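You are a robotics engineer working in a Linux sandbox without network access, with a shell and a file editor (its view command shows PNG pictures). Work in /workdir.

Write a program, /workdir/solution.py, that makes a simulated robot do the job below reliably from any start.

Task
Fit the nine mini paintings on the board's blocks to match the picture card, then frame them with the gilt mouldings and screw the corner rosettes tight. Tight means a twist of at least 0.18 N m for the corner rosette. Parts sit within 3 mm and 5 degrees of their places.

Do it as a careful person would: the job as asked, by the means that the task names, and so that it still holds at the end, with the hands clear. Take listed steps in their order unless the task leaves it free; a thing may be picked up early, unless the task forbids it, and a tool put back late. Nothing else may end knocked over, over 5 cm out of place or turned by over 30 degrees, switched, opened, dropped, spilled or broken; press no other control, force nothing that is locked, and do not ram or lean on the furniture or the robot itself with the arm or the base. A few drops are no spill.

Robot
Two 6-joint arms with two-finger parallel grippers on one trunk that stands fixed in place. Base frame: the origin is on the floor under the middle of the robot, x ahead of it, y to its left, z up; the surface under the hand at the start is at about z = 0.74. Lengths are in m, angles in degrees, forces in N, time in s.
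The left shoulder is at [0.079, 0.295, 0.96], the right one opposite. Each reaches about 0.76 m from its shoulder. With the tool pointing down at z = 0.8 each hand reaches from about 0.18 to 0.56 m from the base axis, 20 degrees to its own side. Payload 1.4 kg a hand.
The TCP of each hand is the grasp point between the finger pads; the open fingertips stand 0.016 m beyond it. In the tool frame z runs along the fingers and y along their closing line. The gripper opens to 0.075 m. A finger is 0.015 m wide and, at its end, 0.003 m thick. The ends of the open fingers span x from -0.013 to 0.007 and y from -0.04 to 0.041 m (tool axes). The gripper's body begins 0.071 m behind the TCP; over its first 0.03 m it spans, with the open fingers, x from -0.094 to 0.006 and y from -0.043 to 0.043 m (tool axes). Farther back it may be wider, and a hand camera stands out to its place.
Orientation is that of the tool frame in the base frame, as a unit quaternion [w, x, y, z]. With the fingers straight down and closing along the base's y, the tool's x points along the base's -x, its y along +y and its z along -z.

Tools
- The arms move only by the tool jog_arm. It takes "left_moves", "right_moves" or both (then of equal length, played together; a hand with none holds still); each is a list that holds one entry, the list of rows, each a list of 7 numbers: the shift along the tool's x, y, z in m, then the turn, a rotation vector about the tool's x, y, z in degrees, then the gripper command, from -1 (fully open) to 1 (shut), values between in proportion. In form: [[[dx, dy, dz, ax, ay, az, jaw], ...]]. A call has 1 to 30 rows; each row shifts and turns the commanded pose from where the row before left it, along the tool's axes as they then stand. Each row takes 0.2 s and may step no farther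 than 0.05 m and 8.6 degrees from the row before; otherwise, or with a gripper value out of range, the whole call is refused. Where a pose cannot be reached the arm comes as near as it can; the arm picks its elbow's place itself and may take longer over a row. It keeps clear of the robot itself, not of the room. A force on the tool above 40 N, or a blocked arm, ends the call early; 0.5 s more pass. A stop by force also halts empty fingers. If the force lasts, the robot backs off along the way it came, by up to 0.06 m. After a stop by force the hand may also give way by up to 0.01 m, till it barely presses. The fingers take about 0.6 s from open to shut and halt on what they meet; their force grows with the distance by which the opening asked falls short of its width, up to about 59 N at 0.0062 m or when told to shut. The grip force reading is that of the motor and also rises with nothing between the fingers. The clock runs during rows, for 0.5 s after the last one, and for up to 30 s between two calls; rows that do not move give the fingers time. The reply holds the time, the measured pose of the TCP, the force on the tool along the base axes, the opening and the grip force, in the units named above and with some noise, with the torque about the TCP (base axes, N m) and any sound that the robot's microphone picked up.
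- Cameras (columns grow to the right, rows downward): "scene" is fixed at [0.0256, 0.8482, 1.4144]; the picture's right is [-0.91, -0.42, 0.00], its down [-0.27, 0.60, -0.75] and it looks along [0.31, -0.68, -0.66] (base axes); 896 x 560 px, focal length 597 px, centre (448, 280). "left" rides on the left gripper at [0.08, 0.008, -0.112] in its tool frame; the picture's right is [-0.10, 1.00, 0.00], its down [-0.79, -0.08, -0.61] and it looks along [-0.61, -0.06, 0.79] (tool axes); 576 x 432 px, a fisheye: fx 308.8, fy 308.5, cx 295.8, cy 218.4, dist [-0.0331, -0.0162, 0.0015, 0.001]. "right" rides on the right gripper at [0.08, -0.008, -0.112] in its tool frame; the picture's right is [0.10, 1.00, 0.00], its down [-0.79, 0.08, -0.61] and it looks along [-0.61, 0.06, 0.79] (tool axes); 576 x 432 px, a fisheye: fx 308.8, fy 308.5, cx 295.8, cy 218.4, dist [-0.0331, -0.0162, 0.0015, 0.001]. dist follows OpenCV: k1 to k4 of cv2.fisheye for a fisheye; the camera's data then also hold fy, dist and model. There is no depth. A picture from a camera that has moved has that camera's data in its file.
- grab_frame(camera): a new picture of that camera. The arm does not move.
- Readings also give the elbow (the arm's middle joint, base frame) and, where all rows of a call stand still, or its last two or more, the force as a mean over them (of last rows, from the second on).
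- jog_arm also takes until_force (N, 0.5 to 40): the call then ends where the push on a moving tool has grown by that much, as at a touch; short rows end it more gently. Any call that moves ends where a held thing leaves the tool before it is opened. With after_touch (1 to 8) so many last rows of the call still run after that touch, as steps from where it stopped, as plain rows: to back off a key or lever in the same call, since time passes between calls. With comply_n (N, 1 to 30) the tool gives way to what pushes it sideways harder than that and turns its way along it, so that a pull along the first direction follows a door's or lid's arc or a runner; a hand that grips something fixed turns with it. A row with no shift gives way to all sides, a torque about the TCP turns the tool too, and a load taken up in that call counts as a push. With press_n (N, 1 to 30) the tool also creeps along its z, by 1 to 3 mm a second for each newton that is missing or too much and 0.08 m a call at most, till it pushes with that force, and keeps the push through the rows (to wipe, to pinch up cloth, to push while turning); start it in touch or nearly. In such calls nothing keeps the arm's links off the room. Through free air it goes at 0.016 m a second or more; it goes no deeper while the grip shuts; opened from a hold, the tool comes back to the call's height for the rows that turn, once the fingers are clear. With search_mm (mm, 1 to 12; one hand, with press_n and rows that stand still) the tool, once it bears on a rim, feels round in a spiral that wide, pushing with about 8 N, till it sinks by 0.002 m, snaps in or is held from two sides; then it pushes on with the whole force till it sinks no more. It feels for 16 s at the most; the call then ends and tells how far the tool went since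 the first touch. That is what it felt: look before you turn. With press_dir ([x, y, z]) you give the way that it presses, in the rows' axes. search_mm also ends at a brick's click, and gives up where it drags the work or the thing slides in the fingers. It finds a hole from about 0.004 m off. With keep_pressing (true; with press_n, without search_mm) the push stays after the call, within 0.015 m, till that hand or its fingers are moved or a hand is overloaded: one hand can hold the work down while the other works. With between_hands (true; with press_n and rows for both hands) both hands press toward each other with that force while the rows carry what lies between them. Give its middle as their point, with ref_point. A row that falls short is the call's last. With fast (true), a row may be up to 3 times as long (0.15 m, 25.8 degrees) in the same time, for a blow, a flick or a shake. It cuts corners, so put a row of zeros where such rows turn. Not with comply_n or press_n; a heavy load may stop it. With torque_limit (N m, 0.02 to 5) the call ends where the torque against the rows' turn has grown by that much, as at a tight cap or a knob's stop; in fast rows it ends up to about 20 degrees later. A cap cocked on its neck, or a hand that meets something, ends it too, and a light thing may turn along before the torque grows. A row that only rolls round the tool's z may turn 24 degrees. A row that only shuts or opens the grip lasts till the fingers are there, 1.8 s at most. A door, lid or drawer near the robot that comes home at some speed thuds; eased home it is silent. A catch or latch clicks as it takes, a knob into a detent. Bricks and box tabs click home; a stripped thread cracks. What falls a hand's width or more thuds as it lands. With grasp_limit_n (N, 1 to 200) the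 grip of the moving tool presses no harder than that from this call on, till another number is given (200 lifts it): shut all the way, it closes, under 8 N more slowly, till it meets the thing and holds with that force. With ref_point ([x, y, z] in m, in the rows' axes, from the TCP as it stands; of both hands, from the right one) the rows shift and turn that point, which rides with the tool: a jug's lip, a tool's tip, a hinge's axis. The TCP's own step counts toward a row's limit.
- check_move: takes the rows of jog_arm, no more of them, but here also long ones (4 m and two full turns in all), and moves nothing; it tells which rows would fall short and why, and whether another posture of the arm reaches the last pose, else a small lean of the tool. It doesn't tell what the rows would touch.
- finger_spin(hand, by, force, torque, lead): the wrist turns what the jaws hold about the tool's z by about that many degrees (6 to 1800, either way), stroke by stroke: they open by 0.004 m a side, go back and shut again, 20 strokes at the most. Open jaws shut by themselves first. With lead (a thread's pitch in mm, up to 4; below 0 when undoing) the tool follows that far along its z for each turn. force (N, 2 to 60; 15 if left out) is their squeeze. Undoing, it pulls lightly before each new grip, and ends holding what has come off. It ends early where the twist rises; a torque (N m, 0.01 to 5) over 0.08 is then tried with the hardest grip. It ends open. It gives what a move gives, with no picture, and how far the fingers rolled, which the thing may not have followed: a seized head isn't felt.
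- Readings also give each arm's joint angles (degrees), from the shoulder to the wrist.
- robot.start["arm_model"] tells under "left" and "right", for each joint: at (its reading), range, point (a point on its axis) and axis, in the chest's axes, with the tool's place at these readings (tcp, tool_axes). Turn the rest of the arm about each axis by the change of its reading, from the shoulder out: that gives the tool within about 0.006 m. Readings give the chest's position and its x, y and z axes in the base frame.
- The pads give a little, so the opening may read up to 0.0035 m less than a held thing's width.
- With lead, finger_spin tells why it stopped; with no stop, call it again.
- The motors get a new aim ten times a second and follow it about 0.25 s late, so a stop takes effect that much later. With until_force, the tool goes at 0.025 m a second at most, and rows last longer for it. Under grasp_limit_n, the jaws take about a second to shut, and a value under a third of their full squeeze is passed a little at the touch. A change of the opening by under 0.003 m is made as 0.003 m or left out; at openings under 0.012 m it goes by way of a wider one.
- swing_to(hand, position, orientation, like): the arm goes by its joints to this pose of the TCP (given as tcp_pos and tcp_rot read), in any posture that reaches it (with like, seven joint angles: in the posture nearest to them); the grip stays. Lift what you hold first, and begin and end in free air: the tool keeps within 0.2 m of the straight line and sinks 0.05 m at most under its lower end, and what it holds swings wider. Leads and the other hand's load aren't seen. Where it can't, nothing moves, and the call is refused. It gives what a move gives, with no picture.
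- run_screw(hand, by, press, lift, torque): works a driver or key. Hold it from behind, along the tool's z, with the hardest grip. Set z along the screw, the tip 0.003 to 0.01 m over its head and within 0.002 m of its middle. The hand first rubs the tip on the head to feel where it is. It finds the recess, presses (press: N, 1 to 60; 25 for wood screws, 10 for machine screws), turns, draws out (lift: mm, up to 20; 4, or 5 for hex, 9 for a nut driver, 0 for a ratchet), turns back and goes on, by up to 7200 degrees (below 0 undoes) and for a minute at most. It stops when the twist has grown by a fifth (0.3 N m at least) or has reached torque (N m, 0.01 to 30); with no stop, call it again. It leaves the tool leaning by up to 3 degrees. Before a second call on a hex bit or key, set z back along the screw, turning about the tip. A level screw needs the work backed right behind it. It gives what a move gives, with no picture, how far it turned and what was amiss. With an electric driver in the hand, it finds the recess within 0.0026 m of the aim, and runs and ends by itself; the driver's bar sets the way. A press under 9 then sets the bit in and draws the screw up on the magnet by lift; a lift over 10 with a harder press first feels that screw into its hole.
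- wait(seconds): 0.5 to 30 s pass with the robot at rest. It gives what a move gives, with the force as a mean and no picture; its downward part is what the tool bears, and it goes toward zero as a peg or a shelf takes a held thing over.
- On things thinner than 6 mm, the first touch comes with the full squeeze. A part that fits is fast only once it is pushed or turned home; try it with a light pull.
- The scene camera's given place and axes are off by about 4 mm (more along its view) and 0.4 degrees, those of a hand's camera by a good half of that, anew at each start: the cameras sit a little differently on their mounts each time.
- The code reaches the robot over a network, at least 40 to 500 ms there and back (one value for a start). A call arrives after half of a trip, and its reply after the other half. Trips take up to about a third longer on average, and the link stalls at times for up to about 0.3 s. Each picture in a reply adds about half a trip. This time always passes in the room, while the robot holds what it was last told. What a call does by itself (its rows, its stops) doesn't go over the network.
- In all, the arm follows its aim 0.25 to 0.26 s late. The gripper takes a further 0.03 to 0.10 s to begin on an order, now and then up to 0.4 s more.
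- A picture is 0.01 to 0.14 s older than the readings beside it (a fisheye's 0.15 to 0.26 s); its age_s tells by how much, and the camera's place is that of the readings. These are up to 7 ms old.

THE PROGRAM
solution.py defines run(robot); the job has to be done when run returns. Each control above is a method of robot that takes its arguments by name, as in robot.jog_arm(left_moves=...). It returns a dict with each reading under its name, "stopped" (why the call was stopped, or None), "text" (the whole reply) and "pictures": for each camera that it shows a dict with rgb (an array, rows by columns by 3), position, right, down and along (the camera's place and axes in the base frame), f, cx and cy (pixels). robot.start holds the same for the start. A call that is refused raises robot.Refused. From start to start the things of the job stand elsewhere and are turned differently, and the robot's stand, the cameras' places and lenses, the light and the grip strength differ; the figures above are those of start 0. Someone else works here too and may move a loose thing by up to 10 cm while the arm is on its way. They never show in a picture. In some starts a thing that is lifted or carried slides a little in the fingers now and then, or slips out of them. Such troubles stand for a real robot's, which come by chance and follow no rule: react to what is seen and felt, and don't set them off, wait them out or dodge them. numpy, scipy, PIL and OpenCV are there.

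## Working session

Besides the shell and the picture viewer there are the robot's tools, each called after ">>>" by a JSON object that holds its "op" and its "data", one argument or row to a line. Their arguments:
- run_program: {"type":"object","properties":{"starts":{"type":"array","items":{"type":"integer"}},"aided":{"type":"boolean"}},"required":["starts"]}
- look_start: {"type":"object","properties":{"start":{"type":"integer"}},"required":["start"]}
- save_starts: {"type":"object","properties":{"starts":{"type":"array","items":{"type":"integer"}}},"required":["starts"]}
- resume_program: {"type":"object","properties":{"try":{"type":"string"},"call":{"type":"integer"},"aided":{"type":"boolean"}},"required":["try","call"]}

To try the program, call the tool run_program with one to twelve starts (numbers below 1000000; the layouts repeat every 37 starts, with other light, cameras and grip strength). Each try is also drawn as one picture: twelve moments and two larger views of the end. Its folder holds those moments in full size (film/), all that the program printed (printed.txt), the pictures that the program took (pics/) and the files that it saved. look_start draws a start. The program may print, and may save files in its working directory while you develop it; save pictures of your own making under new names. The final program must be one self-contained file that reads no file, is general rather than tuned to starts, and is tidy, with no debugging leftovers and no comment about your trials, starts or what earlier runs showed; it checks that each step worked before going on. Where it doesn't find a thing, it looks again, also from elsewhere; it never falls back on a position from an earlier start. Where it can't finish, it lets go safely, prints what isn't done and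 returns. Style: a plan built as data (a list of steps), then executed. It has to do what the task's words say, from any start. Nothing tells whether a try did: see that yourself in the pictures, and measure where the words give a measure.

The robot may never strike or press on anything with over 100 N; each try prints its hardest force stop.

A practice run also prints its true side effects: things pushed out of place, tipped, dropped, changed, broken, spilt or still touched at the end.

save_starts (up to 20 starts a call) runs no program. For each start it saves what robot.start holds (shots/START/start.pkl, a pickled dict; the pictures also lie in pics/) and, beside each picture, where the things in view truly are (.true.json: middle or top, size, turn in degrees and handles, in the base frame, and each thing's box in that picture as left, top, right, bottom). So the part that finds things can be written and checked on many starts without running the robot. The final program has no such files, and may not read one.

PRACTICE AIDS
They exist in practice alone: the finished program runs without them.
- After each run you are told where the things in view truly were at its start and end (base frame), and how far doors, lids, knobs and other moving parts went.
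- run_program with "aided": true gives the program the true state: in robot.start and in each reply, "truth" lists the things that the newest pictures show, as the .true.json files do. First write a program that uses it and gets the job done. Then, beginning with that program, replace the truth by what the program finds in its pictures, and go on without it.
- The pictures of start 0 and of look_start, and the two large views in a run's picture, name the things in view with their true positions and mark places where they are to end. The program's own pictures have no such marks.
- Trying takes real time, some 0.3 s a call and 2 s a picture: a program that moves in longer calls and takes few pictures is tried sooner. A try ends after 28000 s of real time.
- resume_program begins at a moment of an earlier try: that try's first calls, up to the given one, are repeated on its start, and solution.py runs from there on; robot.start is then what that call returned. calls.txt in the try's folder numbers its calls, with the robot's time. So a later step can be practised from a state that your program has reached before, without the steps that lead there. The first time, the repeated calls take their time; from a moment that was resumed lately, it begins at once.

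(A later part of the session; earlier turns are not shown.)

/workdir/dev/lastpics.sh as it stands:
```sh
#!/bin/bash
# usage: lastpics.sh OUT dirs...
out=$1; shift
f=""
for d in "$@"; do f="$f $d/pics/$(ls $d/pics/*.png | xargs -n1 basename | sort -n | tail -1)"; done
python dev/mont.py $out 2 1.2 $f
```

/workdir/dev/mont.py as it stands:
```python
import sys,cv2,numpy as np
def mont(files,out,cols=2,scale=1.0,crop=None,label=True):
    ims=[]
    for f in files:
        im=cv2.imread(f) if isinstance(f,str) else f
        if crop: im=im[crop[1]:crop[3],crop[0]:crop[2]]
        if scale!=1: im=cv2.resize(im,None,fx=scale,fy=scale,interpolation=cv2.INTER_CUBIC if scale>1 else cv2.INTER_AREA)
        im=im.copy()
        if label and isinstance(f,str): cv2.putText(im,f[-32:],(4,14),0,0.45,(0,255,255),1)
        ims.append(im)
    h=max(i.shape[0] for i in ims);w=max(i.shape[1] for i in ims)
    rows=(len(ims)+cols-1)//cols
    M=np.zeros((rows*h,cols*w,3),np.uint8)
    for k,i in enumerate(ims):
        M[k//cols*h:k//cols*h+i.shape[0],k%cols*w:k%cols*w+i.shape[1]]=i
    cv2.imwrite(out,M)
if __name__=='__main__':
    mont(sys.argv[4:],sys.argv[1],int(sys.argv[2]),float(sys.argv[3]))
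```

```bash
cd /workdir; tail -150 solution.py
```

```text
            hands = levelled(scene.board @ shift(*place_of(inv(scene.board) @ part.pose)[:2], GRIP_HEIGHT - ROSETTE.depth)) @ grasps
            resists = self.stroke(arm, hands, gently=resisted)
            arm.go(arm.hand, free=False)
            arm.grip(ROSETTE.width + 0.02)
            if resists and resisted:
                part.tight = True
                return arm.go(shift(z=HOVER) @ arm.hand, stride=0.01, free=False)
            arm.go(over @ arm.hand, over @ hands[0], rest=2)
            resisted = resists
        raise Setback("the rosette does not get tight")

    # ---- checking

    def nudge(self, part, along, play, run_up=0.03):
        """Pushes a moulding in from outside with the shut fingers, so far from its middle, and leaves it some play."""
        scene, outside, inside = self.scene, part.place @ shift(along, run_up), part.place @ shift(along, 0.012 + 2 * play)
        index, grasp = self.choose(self.room().efforts(NUDGE, (scene.board @ outside)[None])[0], "the moulding is out of reach")
        arm, grasp = self.arms[index], NUDGE.grasps[grasp]
        arm.opening = 0
        self.see_board(self.look_from(arm, shift(z=HOVER) @ scene.board @ outside @ grasp), 0.02)
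        start = scene.board @ outside @ grasp
        if self.lower(arm, start, 4 * MM):
            arm.go(scene.board @ inside @ grasp, stride=3 * MM, rest=2, free=False)
        arm.go(start, shift(z=HOVER) @ start, stride=0.01, free=False)

    def is_home(self, part):
        """Looks, if need be from several sides, whether a part sits in its place. Unless a rosette clamps it, a moulding
        that has crept out is nudged back, and from farther off if its edge is not to be seen near its place."""
        play, free = PLAY * bool(self.scene.loose(ROSETTE)), not self.scene.is_clamped(part)
        for count in range(7):
            view = self.look_at(part)
            if part.kind is not MOULDING:
                if self.scene.sits(view, part):
                    return True
            elif (gaps := self.scene.gaps(view, part)) is not None:
                out = gaps > (1 + 0.3 * count) * MM + 1.75 * play
                if free and out.any():
                    self.nudge(part, 0.6 * MOULDING_ENDS[out, X].mean(), play)
                    continue
                if np.hypot(gaps.mean(), free * np.ptp(gaps) / 2) < 2.7 * MM + 1.75 * play:
                    return True
            elif free and count == 1:
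                self.nudge(part, 0, play, 0.045)
            self.doubt += 1
        return False

    def check(self, part):
        """A part that does not sit in its place counts as loose again; a moulding under rosettes only if it has fallen off the board."""
        scene, place = self.scene, part.place
        part.checked = self.is_home(part)
        if part.checked:
            return
        if part.kind is not MOULDING or not scene.rosettes_on(place):
            part.lose()
        elif not scene.is_clamped(part) and scene.gaps(self.look_at(part), part) is None:
            part.lose()
            with suppress(Setback):
                self.find(part)
            if part.pose is None or scene.overlaps_board(part, part.pose):
                part.place, part.pose = place, scene.board @ place
        raise Setback(f"the {part.kind.name} does not sit in its place")


# ----------------------------------------------------------------------------------------- plan

MOST_FAILURES, MOST_ATTEMPTS = 8, 300


@dataclass(eq=False)
class Step:
    """A step of the plan. Steps of one stage may be taken in any order; a step that comes undone is taken again.
    The job ends when a vital step has failed too often."""
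    stage: int
    name: str
    action: object
    is_done: object
    vital: bool = True
    failures: int = 0


def make_plan(job):
    scene = job.scene

    def each(stage, name, places, action, is_done, vital=True):
        return [Step(stage, f"{name} {number}", partial(action, place), partial(is_done, place), vital)
                for number, place in enumerate(places, 1)]

    def every(stage, name, parts, action, vital=True):
        return Step(stage, name, lambda: action(parts()[0]), lambda: not parts(), vital)

    def check(place):
        job.check(scene.part_at(place))

    def has(quality):
        return lambda place: getattr(scene.part_at(place), quality, False)

    return [Step(0, "read the card and find the parts", job.survey, lambda: scene.parts),
            every(1, "look for lost parts", scene.unsought, job.find, vital=False),
            every(2, "pick up stray parts", scene.strays, job.clear_away),
            every(3, "turn parts face up", scene.upturned, job.turn_over),
            Step(4, "bring the board within reach", job.pull_board, job.board_suits, vital=False),
            *each(5, "fit painting", PAINTING_PLACES, job.fit_painting, scene.part_at),
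            *each(6, "lay moulding", MOULDING_PLACES, job.lay_moulding, scene.part_at),
            *each(7, "check moulding", MOULDING_PLACES, check, has("checked"), vital=False),
            *each(8, "start rosette", ROSETTE_PLACES, job.start_rosette, scene.part_at),
            *each(9, "tighten rosette", ROSETTE_PLACES, job.tighten, has("tight")),
            *each(10, "check painting", PAINTING_PLACES, check, has("checked"), vital=False),
            Step(11, "slide the board back", job.return_board, job.board_is_back, vital=False)]


def next_step(plan):
    """Of the earliest stage's steps that are still to do, the one that has failed least; or None."""
    for _, steps in groupby(plan, key=lambda step: step.stage):
        waiting = [step for step in steps if (step.vital or step.failures < MOST_FAILURES / 2) and not step.is_done()]
        if waiting:
            return min(waiting, key=lambda step: step.failures)
    return None


def attempt(job, name, action):
    """Returns whether an action went through. A ValueError is a fit or a search that had nothing to go by."""
    try:
        action()
        return True
    except (Setback, job.robot.Refused, ValueError) as setback:
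        print(f"{name}: {setback}")
        return False


def execute(job, plan):
    for _ in range(MOST_ATTEMPTS):
        step = next_step(plan)
        if step is None or step.failures >= MOST_FAILURES:
            break
        job.doubt = 0.5 * step.failures
        recoveries = (attempt(job, "recover", partial(job.recover, anywhere=count > 2)) for count in range(6))
        went_through = attempt(job, step.name, step.action)
        if not (went_through or any(recoveries)):
            break
        step.failures = 0 if went_through and step.is_done() else step.failures + 1


def run(robot):
    job = Job(robot)
    plan = make_plan(job)
    execute(job, plan)
    for arm in job.arms:
        attempt(job, "clear the hands", partial(job.park, arm))
    undone = [step.name for step in plan if not (job.scene.parts and step.is_done())]
    print("Not done: " + "; ".join(undone) if undone else "Done.")
```

```bash
cd /workdir; sed -n 1921,1975p solution.py
```

```text
    def board_is_at(self, pose, within, within_angle):
        aside, _, angle = miss(self.scene.board, pose)
        return aside < within and angle < within_angle

    def board_suits(self):
        if self.scene.fitted():
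            return np.isfinite(self.room().work_effort(self.scene.board, PLACES))
        return self.board_is_at(self.scene.working_pose, 8 * MM, 3 * DEG)

    def board_is_back(self):
        return self.board_is_at(self.scene.board_home, 0.04, 24 * DEG)

    def return_board(self):
        """Slides the board back to near where it stood."""
        scene, off = self.scene, inv(self.scene.board_home) @ self.scene.board
        scene.part_at(PAINTING_PLACES[4]).checked = False
        self.slide_board(scene.board_home @ upright(*0.02 * unit(place_of(off)[:2]), 0, np.clip(yaw_of(off), -15 * DEG, 15 * DEG)), 0.01)

    def pull_board(self):
        """Slides the board within reach, after clearing its way."""
        scene = self.scene
        path = widened(paint(blank(), apply(np.array([scene.board, scene.working_pose]), BOARD[0].hull).reshape(-1, 3), 1), 8 * MM)
        for part in scene.loose():
            if part.pose is not None and at(path, part.hull).any():
                self.put_aside(part, widened(path, 0.015))
        self.slide_board(scene.working_pose, 4 * MM)

    def slide_board(self, goal, within):
        """Slides the board by its middle, with the fingers closing along the way if they can."""
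        scene = self.scene
        handle = MIDDLE_PAINTING if scene.part_at(PAINTING_PLACES[4]) else MIDDLE_BLOCK
        efforts = self.room().efforts(handle, scene.board[None], fingers=False)[0]
        efforts += abs((scene.board @ handle.grasps)[:, :3, X] @ unit(place_of(goal) - place_of(scene.board)))
        efforts += self.room().efforts(handle, goal[None], fingers=False)[0]
        index, grasp = self.choose(efforts, "the board is out of reach")
        arm, grasp = self.arms[index], handle.grasps[grasp]

        def locate(view):
            self.see_board(view, 0.02)
            return levelled(scene.board) @ grasp

        if not self.grasp(arm, scene.board @ grasp, handle.width, locate):
            raise Setback("the fingers did not close on the board")
        grasp = inv(levelled(scene.board)) @ arm.hand
        slack = np.clip(yaw_of(inv(scene.board) @ goal), -2 * DEG, 2 * DEG) * (handle is MIDDLE_PAINTING)
        arm.haul(goal @ turn(Z, slack) @ grasp, within)
        scene.set_board(levelled(arm.hand @ inv(grasp)))
        arm.grip(handle.width + 8 * MM)
        arm.go(shift(z=HOVER + 0.02) @ arm.hand, stride=0.01, rest=2)
        self.see_board(self.look(arm))
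        if miss(scene.board, goal)[0] > within + 8 * MM:
            raise Setback("the board did not come along")

    # ---- fitting
```

>>> {"op": "run_program", "data": {
  "starts": [37005,37008,37010,37023,37025,37033,37018,37034]
}}

```text
start 37005: the program ran to its end; ended at 2956 s after 1531 calls; force stops 0; side effects: none; picture: runs/060_start37005/film.png
truly, at the start (base frame, m): mounting board middle [0.49, 0.1, 0.757], turned -173.0 degrees; mini painting middle [0.412, 0.592, 0.746], turned 155.0 degrees; mini painting middle [0.427, 0.294, 0.746], turned 116.0 degrees; mini painting middle [0.553, 0.292, 0.746], turned -61.0 degrees; mini painting middle [0.444, 0.495, 0.746], turned 131.0 degrees; mini painting middle [0.316, 0.458, 0.746], turned 106.0 degrees; mini painting middle [0.505, 0.403, 0.746], turned -124.0 degrees; mini painting middle [0.406, 0.373, 0.746], turned -172.0 degrees; mini painting middle [0.528, 0.534, 0.746], turned -165.0 degrees; mini painting middle [0.595, 0.399, 0.746], turned -76.0 degrees; gilt moulding middle [0.409, -0.079, 0.747], turned -4.0 degrees; gilt moulding middle [0.465, -0.149, 0.747], turned 176.0 degrees; gilt moulding middle [0.554, -0.209, 0.747], turned -4.0 degrees; gilt moulding middle [0.531, -0.413, 0.747], turned 158.0 degrees; corner rosette middle [0.587, -0.3, 0.746], turned 160.0 degrees; corner rosette middle [0.446, -0.3, 0.746], turned 17.0 degrees
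truly, at the end (base frame, m): mounting board middle [0.476, 0.09, 0.757], turned 179.0 degrees; mini painting middle [0.543, 0.155, 0.762], turned -91.0 degrees; mini painting middle [0.542, 0.089, 0.762], turned -91.0 degrees; mini painting middle [0.541, 0.023, 0.762], turned -91.0 degrees; mini painting middle [0.477, 0.156, 0.762], turned -91.0 degrees; mini painting middle [0.477, 0.09, 0.762], turned -91.0 degrees; mini painting middle [0.475, 0.023, 0.762], turned -91.0 degrees; mini painting middle [0.411, 0.157, 0.762], turned -91.0 degrees; mini painting middle [0.41, 0.091, 0.762], turned -91.0 degrees; mini painting middle [0.409, 0.025, 0.762], turned -90.0 degrees; gilt moulding middle [0.478, 0.205, 0.759], turned 179.0 degrees; gilt moulding middle [0.362, 0.092, 0.759], turned -91.0 degrees; gilt moulding middle [0.591, 0.088, 0.759], turned 89.0 degrees; gilt moulding middle [0.474, -0.025, 0.759], turned -1.0 degrees; corner rosette middle [0.364, 0.207, 0.772], turned -163.0 degrees; corner rosette middle [0.589, -0.027, 0.772], turned 142.0 degrees
Done.

start 37008: the program ran to its end; ended at 3246 s after 1784 calls; force stops 0; side effects: none; picture: runs/060_start37008/film.png
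truly, at the start (base frame, m): mounting board middle [0.457, 0.12, 0.757], turned -5.0 degrees; mini painting middle [0.447, 0.459, 0.746], turned 161.0 degrees; mini painting middle [0.334, 0.657, 0.746], turned 124.0 degrees; mini painting middle [0.557, 0.566, 0.746], turned 57.0 degrees; mini painting middle [0.564, 0.364, 0.746], turned -90.0 degrees; mini painting middle [0.659, 0.4, 0.746], turned -54.0 degrees; mini painting middle [0.407, 0.561, 0.746], turned 36.0 degrees; mini painting middle [0.264, 0.56, 0.746], turned 163.0 degrees; mini painting middle [0.367, 0.388, 0.746], turned 85.0 degrees; mini painting middle [0.26, 0.415, 0.746], turned -116.0 degrees; gilt moulding middle [0.274, 0.118, 0.747], turned -94.0 degrees; gilt moulding middle [0.394, -0.057, 0.747], turned 2.0 degrees; gilt moulding middle [0.352, -0.142, 0.747], turned -176.0 degrees; gilt moulding middle [0.363, -0.247, 0.747], turned 1.0 degrees; corner rosette middle [0.348, -0.316, 0.746], turned 79.0 degrees; corner rosette middle [0.605, -0.14, 0.746], turned 38.0 degrees
truly, at the end (base frame, m): mounting board middle [0.441, 0.098, 0.757], turned -2.0 degrees; mini painting middle [0.509, 0.161, 0.762], turned -92.0 degrees; mini painting middle [0.507, 0.095, 0.762], turned -92.0 degrees; mini painting middle [0.505, 0.029, 0.762], turned -92.0 degrees; mini painting middle [0.443, 0.163, 0.762], turned -92.0 degrees; mini painting middle [0.442, 0.098, 0.762], turned -92.0 degrees; mini painting middle [0.439, 0.031, 0.762], turned -91.0 degrees; mini painting middle [0.377, 0.165, 0.762], turned -92.0 degrees; mini painting middle [0.375, 0.099, 0.762], turned -92.0 degrees; mini painting middle [0.373, 0.033, 0.762], turned -92.0 degrees; gilt moulding middle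 [0.327, 0.102, 0.759], turned -92.0 degrees; gilt moulding middle [0.438, -0.017, 0.759], turned -2.0 degrees; gilt moulding middle [0.446, 0.212, 0.759], turned 178.0 degrees; gilt moulding middle [0.558, 0.094, 0.759], turned 89.0 degrees; corner rosette middle [0.553, -0.02, 0.772], turned 128.0 degrees; corner rosette middle [0.323, -0.014, 0.772], turned -85.0 degrees
fit painting 1: the painting is not where it was
fit painting 4: the painting does not go onto its block
start rosette 1: the rosette does not go onto its stud
Done.

start 37010: the program ran to its end; ended at 3432 s after 1768 calls; force stops 1, the hardest at 40 N; side effects: none; picture: runs/060_start37010/film.png
truly, at the start (base frame, m): mounting board middle [0.489, -0.045, 0.757], turned 79.0 degrees; mini painting middle [0.463, 0.315, 0.746], turned -55.0 degrees; mini painting middle [0.367, 0.262, 0.746], turned 35.0 degrees; mini painting middle [0.689, 0.038, 0.746], turned -174.0 degrees; mini painting middle [0.722, 0.284, 0.746], turned -42.0 degrees; mini painting middle [0.349, 0.46, 0.746], turned -175.0 degrees; mini painting middle [0.351, 0.161, 0.746], turned 85.0 degrees; mini painting middle [0.586, 0.441, 0.746], turned -145.0 degrees; mini painting middle [0.549, 0.216, 0.746], turned -165.0 degrees; mini painting middle [0.477, 0.47, 0.746], turned -160.0 degrees; gilt moulding middle [0.485, -0.365, 0.747], turned -179.0 degrees; gilt moulding middle [0.448, -0.242, 0.747], turned -180.0 degrees; gilt moulding middle [0.454, -0.285, 0.747], turned -179.0 degrees; gilt moulding middle [0.425, -0.554, 0.747], turned -10.0 degrees; corner rosette middle [0.32, -0.479, 0.746], turned -111.0 degrees; corner rosette middle [0.315, -0.406, 0.746], turned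 92.0 degrees
truly, at the end (base frame, m): mounting board middle [0.468, -0.036, 0.757], turned 85.0 degrees; mini painting middle [0.539, 0.024, 0.762], turned -95.0 degrees; mini painting middle [0.534, -0.041, 0.762], turned -95.0 degrees; mini painting middle [0.528, -0.107, 0.762], turned -95.0 degrees; mini painting middle [0.474, 0.03, 0.762], turned -95.0 degrees; mini painting middle [0.468, -0.036, 0.762], turned -95.0 degrees; mini painting middle [0.462, -0.102, 0.762], turned -95.0 degrees; mini painting middle [0.408, 0.036, 0.762], turned -96.0 degrees; mini painting middle [0.402, -0.03, 0.762], turned -95.0 degrees; mini painting middle [0.396, -0.096, 0.762], turned -95.0 degrees; gilt moulding middle [0.459, -0.152, 0.759], turned -5.0 degrees; gilt moulding middle [0.354, -0.026, 0.759], turned -95.0 degrees; gilt moulding middle [0.478, 0.078, 0.759], turned 175.0 degrees; gilt moulding middle [0.582, -0.047, 0.759], turned 85.0 degrees; corner rosette middle [0.343, -0.14, 0.772], turned -100.0 degrees; corner rosette middle [0.593, 0.068, 0.772], turned 18.0 degrees
fit painting 3: stopped in row 4 (left hand): the force on the tool passed its limit at 40 N (the readings are from after the stop); the commanded pose is now the measured one
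fit painting 8: stopped in row 4 (left hand): the held thing left the tool; the commanded pose is now the measured one
fit painting 3: the spot on the table is not free
lay moulding 1: stopped in row 5 (right hand): the held thing left the tool; the commanded pose is now the measured one
lay moulding 3: stopped in row 8 (right hand): the held thing left the tool; the commanded pose is now the measured one
tighten rosette 3: the rosette is not where the hand expects it
tighten rosette 3: the rosette is not where the hand expects it
tighten rosette 3: the rosette is not where the hand expects it
tighten rosette 3: the rosette is not where the hand expects it
tighten rosette 3: the rosette is not where the hand expects it
tighten rosette 3: the rosette is not where the hand expects it
Done.

start 37023: the program ran to its end; ended at 2985 s after 1571 calls; force stops 0; side effects: none; picture: runs/060_start37023/film.png
truly, at the start (base frame, m): mounting board middle [0.478, -0.021, 0.757], turned -23.0 degrees; mini painting middle [0.44, 0.212, 0.746], turned 128.0 degrees; mini painting middle [0.291, 0.275, 0.746], turned 25.0 degrees; mini painting middle [0.531, 0.462, 0.746], turned 110.0 degrees; mini painting middle [0.301, 0.353, 0.746], turned 80.0 degrees; mini painting middle [0.272, 0.437, 0.746], turned 133.0 degrees; mini painting middle [0.372, 0.339, 0.746], turned 90.0 degrees; mini painting middle [0.469, 0.324, 0.746], turned -57.0 degrees; mini painting middle [0.604, 0.275, 0.746], turned 28.0 degrees; mini painting middle [0.444, 0.501, 0.746], turned 5.0 degrees; gilt moulding middle [0.66, -0.373, 0.747], turned 106.0 degrees; gilt moulding middle [0.45, -0.234, 0.747], turned 172.0 degrees; gilt moulding middle [0.404,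 -0.31, 0.747], turned -177.0 degrees; gilt moulding middle [0.456, -0.369, 0.747], turned 0.0 degrees; corner rosette middle [0.417, -0.524, 0.746], turned -12.0 degrees; corner rosette middle [0.357, -0.554, 0.746], turned -91.0 degrees
truly, at the end (base frame, m): mounting board middle [0.453, -0.005, 0.757], turned -8.0 degrees; mini painting middle [0.527, 0.052, 0.762], turned -97.0 degrees; mini painting middle [0.518, -0.013, 0.762], turned -98.0 degrees; mini painting middle [0.509, -0.079, 0.762], turned -97.0 degrees; mini painting middle [0.462, 0.06, 0.762], turned -98.0 degrees; mini painting middle [0.453, -0.005, 0.762], turned -100.0 degrees; mini painting middle [0.444, -0.07, 0.762], turned -98.0 degrees; mini painting middle [0.396, 0.07, 0.762], turned -99.0 degrees; mini painting middle [0.387, 0.004, 0.762], turned -98.0 degrees; mini painting middle [0.378, -0.061, 0.762], turned -98.0 degrees; gilt moulding middle [0.339, 0.011, 0.759], turned -98.0 degrees; gilt moulding middle [0.437, -0.119, 0.759], turned -8.0 degrees; gilt moulding middle [0.469, 0.11, 0.759], turned 172.0 degrees; gilt moulding middle [0.566, -0.021, 0.759], turned 82.0 degrees; corner rosette middle [0.323, -0.102, 0.772], turned 2.0 degrees; corner rosette middle [0.355, 0.125, 0.772], turned -53.0 degrees
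fit painting 1: the fingers met something
fit painting 7: stopped in row 4 (left hand): the held thing left the tool; the commanded pose is now the measured one
fit painting 1: the painting does not sit in its place
Done.

start 37025: the program ran to its end; ended at 3787 s after 1921 calls; force stops 0; side effects: none; picture: runs/060_start37025/film.png
truly, at the start (base frame, m): mounting board middle [0.375, 0.136, 0.757], turned 89.0 degrees; mini painting middle [0.329, 0.611, 0.746], turned -148.0 degrees; mini painting middle [0.189, 0.159, 0.746], turned -76.0 degrees; mini painting middle [0.454, 0.314, 0.746], turned 126.0 degrees; mini painting middle [0.422, 0.529, 0.746], turned 9.0 degrees; mini painting middle [0.351, 0.408, 0.746], turned -119.0 degrees; mini painting middle [0.263, 0.471, 0.746], turned -107.0 degrees; mini painting middle [0.634, 0.433, 0.746], turned -151.0 degrees; mini painting middle [0.485, 0.403, 0.746], turned 0.0 degrees; mini painting middle [0.211, 0.58, 0.746], turned -136.0 degrees; gilt moulding middle [0.277, -0.066, 0.747], turned 13.0 degrees; gilt moulding middle [0.408, -0.391, 0.747], turned -15.0 degrees; gilt moulding middle [0.368, -0.153, 0.747], turned 174.0 degrees; gilt moulding middle [0.291, -0.207, 0.747], turned 1.0 degrees; corner rosette middle [0.603, -0.252, 0.746], turned 173.0 degrees; corner rosette middle [0.51, -0.239, 0.746], turned -80.0 degrees
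truly, at the end (base frame, m): mounting board middle [0.378, 0.123, 0.757], turned 89.0 degrees; mini painting middle [0.446, 0.188, 0.762], turned -91.0 degrees; mini painting middle [0.444, 0.122, 0.762], turned -91.0 degrees; mini painting middle [0.443, 0.056, 0.762], turned -91.0 degrees; mini painting middle [0.38, 0.188, 0.762], turned -91.0 degrees; mini painting middle [0.378, 0.123, 0.762], turned -91.0 degrees; mini painting middle [0.378, 0.056, 0.762], turned -91.0 degrees; mini painting middle [0.314, 0.189, 0.762], turned -91.0 degrees; mini painting middle [0.313, 0.123, 0.762], turned -91.0 degrees; mini painting middle [0.312, 0.057, 0.762], turned -91.0 degrees; gilt moulding middle [0.381, 0.237, 0.759], turned 179.0 degrees; gilt moulding middle [0.376, 0.009, 0.759], turned -1.0 degrees; gilt moulding middle [0.493, 0.121, 0.759], turned 89.0 degrees; gilt moulding middle [0.264, 0.125, 0.759], turned -91.0 degrees; corner rosette middle [0.265, 0.24, 0.772], turned -40.0 degrees; corner rosette middle [0.492, 0.006, 0.772], turned 40.0 degrees
fit painting 2: the painting is not where it was
fit painting 9: stopped in row 11 (left hand): the held thing left the tool; the commanded pose is now the measured one
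start rosette 4: the rosette does not go onto its stud
Done.

start 37033: the program ran to its end; ended at 3546 s after 1664 calls; force stops 0; side effects: none; picture: runs/060_start37033/film.png
truly, at the start (base frame, m): mounting board middle [0.396, -0.036, 0.757], turned 179.0 degrees; mini painting middle [0.382, 0.29, 0.746], turned 82.0 degrees; mini painting middle [0.372, 0.399, 0.746], turned -178.0 degrees; mini painting middle [0.309, 0.32, 0.746], turned -9.0 degrees; mini painting middle [0.599, 0.326, 0.746], turned 134.0 degrees; mini painting middle [0.542, 0.142, 0.746], turned -160.0 degrees; mini painting middle [0.579, 0.482, 0.746], turned 102.0 degrees; mini painting middle [0.309, 0.208, 0.746], turned 167.0 degrees; mini painting middle [0.478, 0.281, 0.746], turned -109.0 degrees; mini painting middle [0.508, 0.364, 0.746], turned 101.0 degrees; gilt moulding middle [0.616, -0.163, 0.747], turned -87.0 degrees; gilt moulding middle [0.431, -0.199, 0.747], turned -177.0 degrees; gilt moulding middle [0.422, -0.25, 0.747], turned 179.0 degrees; gilt moulding middle [0.416, -0.336, 0.747], turned -16.0 degrees; corner rosette middle [0.269, -0.199, 0.746], turned 84.0 degrees; corner rosette middle [0.44, -0.47, 0.746], turned 144.0 degrees
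truly, at the end (base frame, m): mounting board middle [0.4, -0.045, 0.757], turned 176.0 degrees; mini painting middle [0.47, 0.017, 0.762], turned -93.0 degrees; mini painting middle [0.466, -0.049, 0.762], turned -93.0 degrees; mini painting middle [0.461, -0.115, 0.762], turned -94.0 degrees; mini painting middle [0.405, 0.021, 0.762], turned -95.0 degrees; mini painting middle [0.4, -0.045, 0.762], turned -94.0 degrees; mini painting middle [0.396, -0.11, 0.762], turned -94.0 degrees; mini painting middle [0.339, 0.026, 0.762], turned -93.0 degrees; mini painting middle [0.334, -0.04, 0.762], turned -94.0 degrees; mini painting middle [0.33, -0.106, 0.762], turned -94.0 degrees; gilt moulding middle [0.286, -0.037, 0.759], turned -94.0 degrees; gilt moulding middle [0.393, -0.159, 0.759], turned -4.0 degrees; gilt moulding middle [0.408, 0.07, 0.759], turned 176.0 degrees; gilt moulding middle [0.515, -0.052, 0.759], turned 86.0 degrees; corner rosette middle [0.523, 0.062, 0.772], turned 128.0 degrees; corner rosette middle [0.507, -0.167, 0.772], turned -169.0 degrees
fit painting 9: the painting is not where it was
lay moulding 4: the moulding is not where it was
slide the board back: the board did not come along
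Done.

start 37018: the program ran to its end; ended at 2397 s after 1473 calls; force stops 0; side effects: none; picture: runs/060_start37018/film.png
truly, at the start (base frame, m): mounting board middle [0.465, -0.005, 0.757], turned -101.0 degrees; mini painting middle [0.477, 0.361, 0.746], turned 8.0 degrees; mini painting middle [0.306, 0.188, 0.746], turned -91.0 degrees; mini painting middle [0.722, 0.335, 0.746], turned -96.0 degrees; mini painting middle [0.562, 0.326, 0.746], turned -143.0 degrees; mini painting middle [0.368, 0.367, 0.746], turned -92.0 degrees; mini painting middle [0.437, 0.283, 0.746], turned 77.0 degrees; mini painting middle [0.317, 0.283, 0.746], turned 78.0 degrees; mini painting middle [0.504, 0.211, 0.746], turned -178.0 degrees; mini painting middle [0.3, 0.456, 0.746], turned -152.0 degrees; gilt moulding middle [0.453, -0.201, 0.747], turned 0.0 degrees; gilt moulding middle [0.408, -0.287, 0.747], turned 175.0 degrees; gilt moulding middle [0.259, -0.049, 0.747], turned -95.0 degrees; gilt moulding middle [0.591, -0.378, 0.747], turned -85.0 degrees; corner rosette middle [0.275, -0.359, 0.746], turned 8.0 degrees; corner rosette middle [0.316, -0.411, 0.746], turned -4.0 degrees
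truly, at the end (base frame, m): mounting board middle [0.435, 0.005, 0.757], turned -93.0 degrees; mini painting middle [0.504, 0.068, 0.762], turned -93.0 degrees; mini painting middle [0.501, 0.002, 0.762], turned -92.0 degrees; mini painting middle [0.497, -0.064, 0.762], turned -92.0 degrees; mini painting middle [0.438, 0.071, 0.762], turned -92.0 degrees; mini painting middle [0.435, 0.005, 0.762], turned -92.0 degrees; mini painting middle [0.431, -0.061, 0.762], turned -93.0 degrees; mini painting middle [0.372, 0.075, 0.762], turned -93.0 degrees; mini painting middle [0.369, 0.008, 0.762], turned -94.0 degrees; mini painting middle [0.366, -0.057, 0.762], turned -93.0 degrees; gilt moulding middle [0.43, -0.109, 0.759], turned -3.0 degrees; gilt moulding middle [0.441, 0.12, 0.759], turned 177.0 degrees; gilt moulding middle [0.551, 0.0, 0.759], turned 87.0 degrees; gilt moulding middle [0.32, 0.01, 0.759], turned -93.0 degrees; corner rosette middle [0.555, 0.115, 0.772], turned -92.0 degrees; corner rosette middle [0.325, 0.126, 0.772], turned 31.0 degrees
Done.

start 37034: the program ran to its end; ended at 3207 s after 1578 calls; force stops 0; side effects: none; picture: runs/060_start37034/film.png
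truly, at the start (base frame, m): mounting board middle [0.35, -0.031, 0.757], turned -90.0 degrees; mini painting middle [0.533, 0.079, 0.746], turned -16.0 degrees; mini painting middle [0.331, 0.181, 0.746], turned -1.0 degrees; mini painting middle [0.473, 0.235, 0.746], turned 83.0 degrees; mini painting middle [0.578, 0.322, 0.746], turned 88.0 degrees; mini painting middle [0.267, 0.448, 0.746], turned 125.0 degrees; mini painting middle [0.425, 0.331, 0.746], turned -65.0 degrees; mini painting middle [0.293, 0.351, 0.746], turned 15.0 degrees; mini painting middle [0.554, 0.176, 0.746], turned -17.0 degrees; mini painting middle [0.225, 0.267, 0.746], turned 180.0 degrees; gilt moulding middle [0.364, -0.193, 0.747], turned 2.0 degrees; gilt moulding middle [0.344, -0.241, 0.747], turned -179.0 degrees; gilt moulding middle [0.388, -0.291, 0.747], turned 176.0 degrees; gilt moulding middle [0.372, -0.449, 0.747], turned -65.0 degrees; corner rosette middle [0.247, -0.427, 0.746], turned -92.0 degrees; corner rosette middle [0.615, -0.44, 0.746], turned -2.0 degrees
truly, at the end (base frame, m): mounting board middle [0.368, -0.007, 0.757], turned -89.0 degrees; mini painting middle [0.434, 0.06, 0.762], turned -89.0 degrees; mini painting middle [0.435, -0.006, 0.762], turned -89.0 degrees; mini painting middle [0.436, -0.071, 0.762], turned -89.0 degrees; mini painting middle [0.368, 0.059, 0.762], turned -90.0 degrees; mini painting middle [0.368, -0.007, 0.762], turned -89.0 degrees; mini painting middle [0.37, -0.073, 0.762], turned -89.0 degrees; mini painting middle [0.302, 0.058, 0.762], turned -89.0 degrees; mini painting middle [0.303, -0.008, 0.762], turned -89.0 degrees; mini painting middle [0.304, -0.074, 0.762], turned -89.0 degrees; gilt moulding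 middle [0.37, -0.121, 0.759], turned 1.0 degrees; gilt moulding middle [0.254, -0.009, 0.759], turned -89.0 degrees; gilt moulding middle [0.367, 0.108, 0.759], turned -179.0 degrees; gilt moulding middle [0.485, -0.006, 0.759], turned 91.0 degrees; corner rosette middle [0.485, -0.12, 0.772], turned -75.0 degrees; corner rosette middle [0.255, -0.124, 0.772], turned 25.0 degrees
start rosette 4: the rosette does not go onto its stud
Done.
```

```bash
cd /workdir
dev/lastpics.sh tmp/last060a.png runs/060_start{37005,37008,37010,37023}; dev/lastpics.sh tmp/last060b.png runs/060_start{37025,37033,37018,37034}; sed -n 2086,2143p solution.py
```

```text
                if self.is_fast(arm):
                    return self.leave_fitted(arm, place)
        raise Setback("the rosette does not go onto its stud")

    def resists(self, arm):
        """Turns the gripped rosette on in small steps, far enough for the fingers to settle between its lobes.
        Returns whether the twist shows it to be tight."""
        centre, twists = shift(*place_of(arm.hand)), []
        for hand in centre @ turn(Z, np.arange(-2, -41, -2) * DEG) @ inv(centre) @ arm.hand:
            arm.go(hand, rest=3, free=False)
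            twists.append(arm.torque[Z])
            if max(twists) > TIGHT or len(twists) > 4 and max(twists) < TWIST_RISE:
                break
        return max(twists) > TIGHT

    def stroke(self, arm, hands, gently):
        """Grips a started rosette and turns it along these hand poses. Returns whether it resists."""
        arm.settle(shift(z=0.012) @ hands[0], 4 * MM)
        if not self.lower(arm, hands[0], 6 * MM):
            raise Setback("the fingers met something")
        arm.settle(hands[0], (3 * MM, 3 * MM, 1.2 * MM), 6)
        arm.grip(0)
        if abs(arm.gap - ROSETTE.width + 1.5 * MM) > 2.5 * MM:
            raise Setback("the fingers did not close on the rosette")
        if miss(arm.hand, hands[0])[1] < -2 * MM:
            return False
        if not gently:
            with suppress(Setback):
                arm.go(*hands[1:], free=False, torque_limit=TWIST_RISE)
                return False
        return self.resists(arm)

    def tighten(self, place):
        """Screws a started rosette down, stroke by stroke, until it has resisted in two grips running."""
        scene, part = self.scene, self.scene.part_at(place)
        scene.doubt_all()
        heading, index, grasp = self.choose(self.room(part).fitting(ROSETTE, scene.board, place)[1], "the rosette is out of reach")
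        arm, over, resisted = self.arms[index], shift(z=0.012), False
        grasps = HEADINGS[heading] @ turn(Z, np.linspace(0, -STROKE, 25)) @ ROSETTE.grasps[grasp]
        arm.opening = ROSETTE.width + 0.02
        self.travel(arm, over @ scene.board @ place @ shift(z=0.01) @ grasps[0])
        for _ in range(MOST_STROKES):
            view = self.look(arm)
            self.see_board(view, 0.02)
            if not scene.sits(view, part):
                self.check(part)
                raise Setback("the rosette is not where the hand expects it")
            hands = levelled(scene.board @ shift(*place_of(inv(scene.board) @ part.pose)[:2], GRIP_HEIGHT - ROSETTE.depth)) @ grasps
            resists = self.stroke(arm, hands, gently=resisted)
            arm.go(arm.hand, free=False)
            arm.grip(ROSETTE.width + 0.02)
            if resists and resisted:
                part.tight = True
                return arm.go(shift(z=HOVER) @ arm.hand, stride=0.01, free=False)
            arm.go(over @ arm.hand, over @ hands[0], rest=2)
            resisted = resists
        raise Setback("the rosette does not get tight")
```

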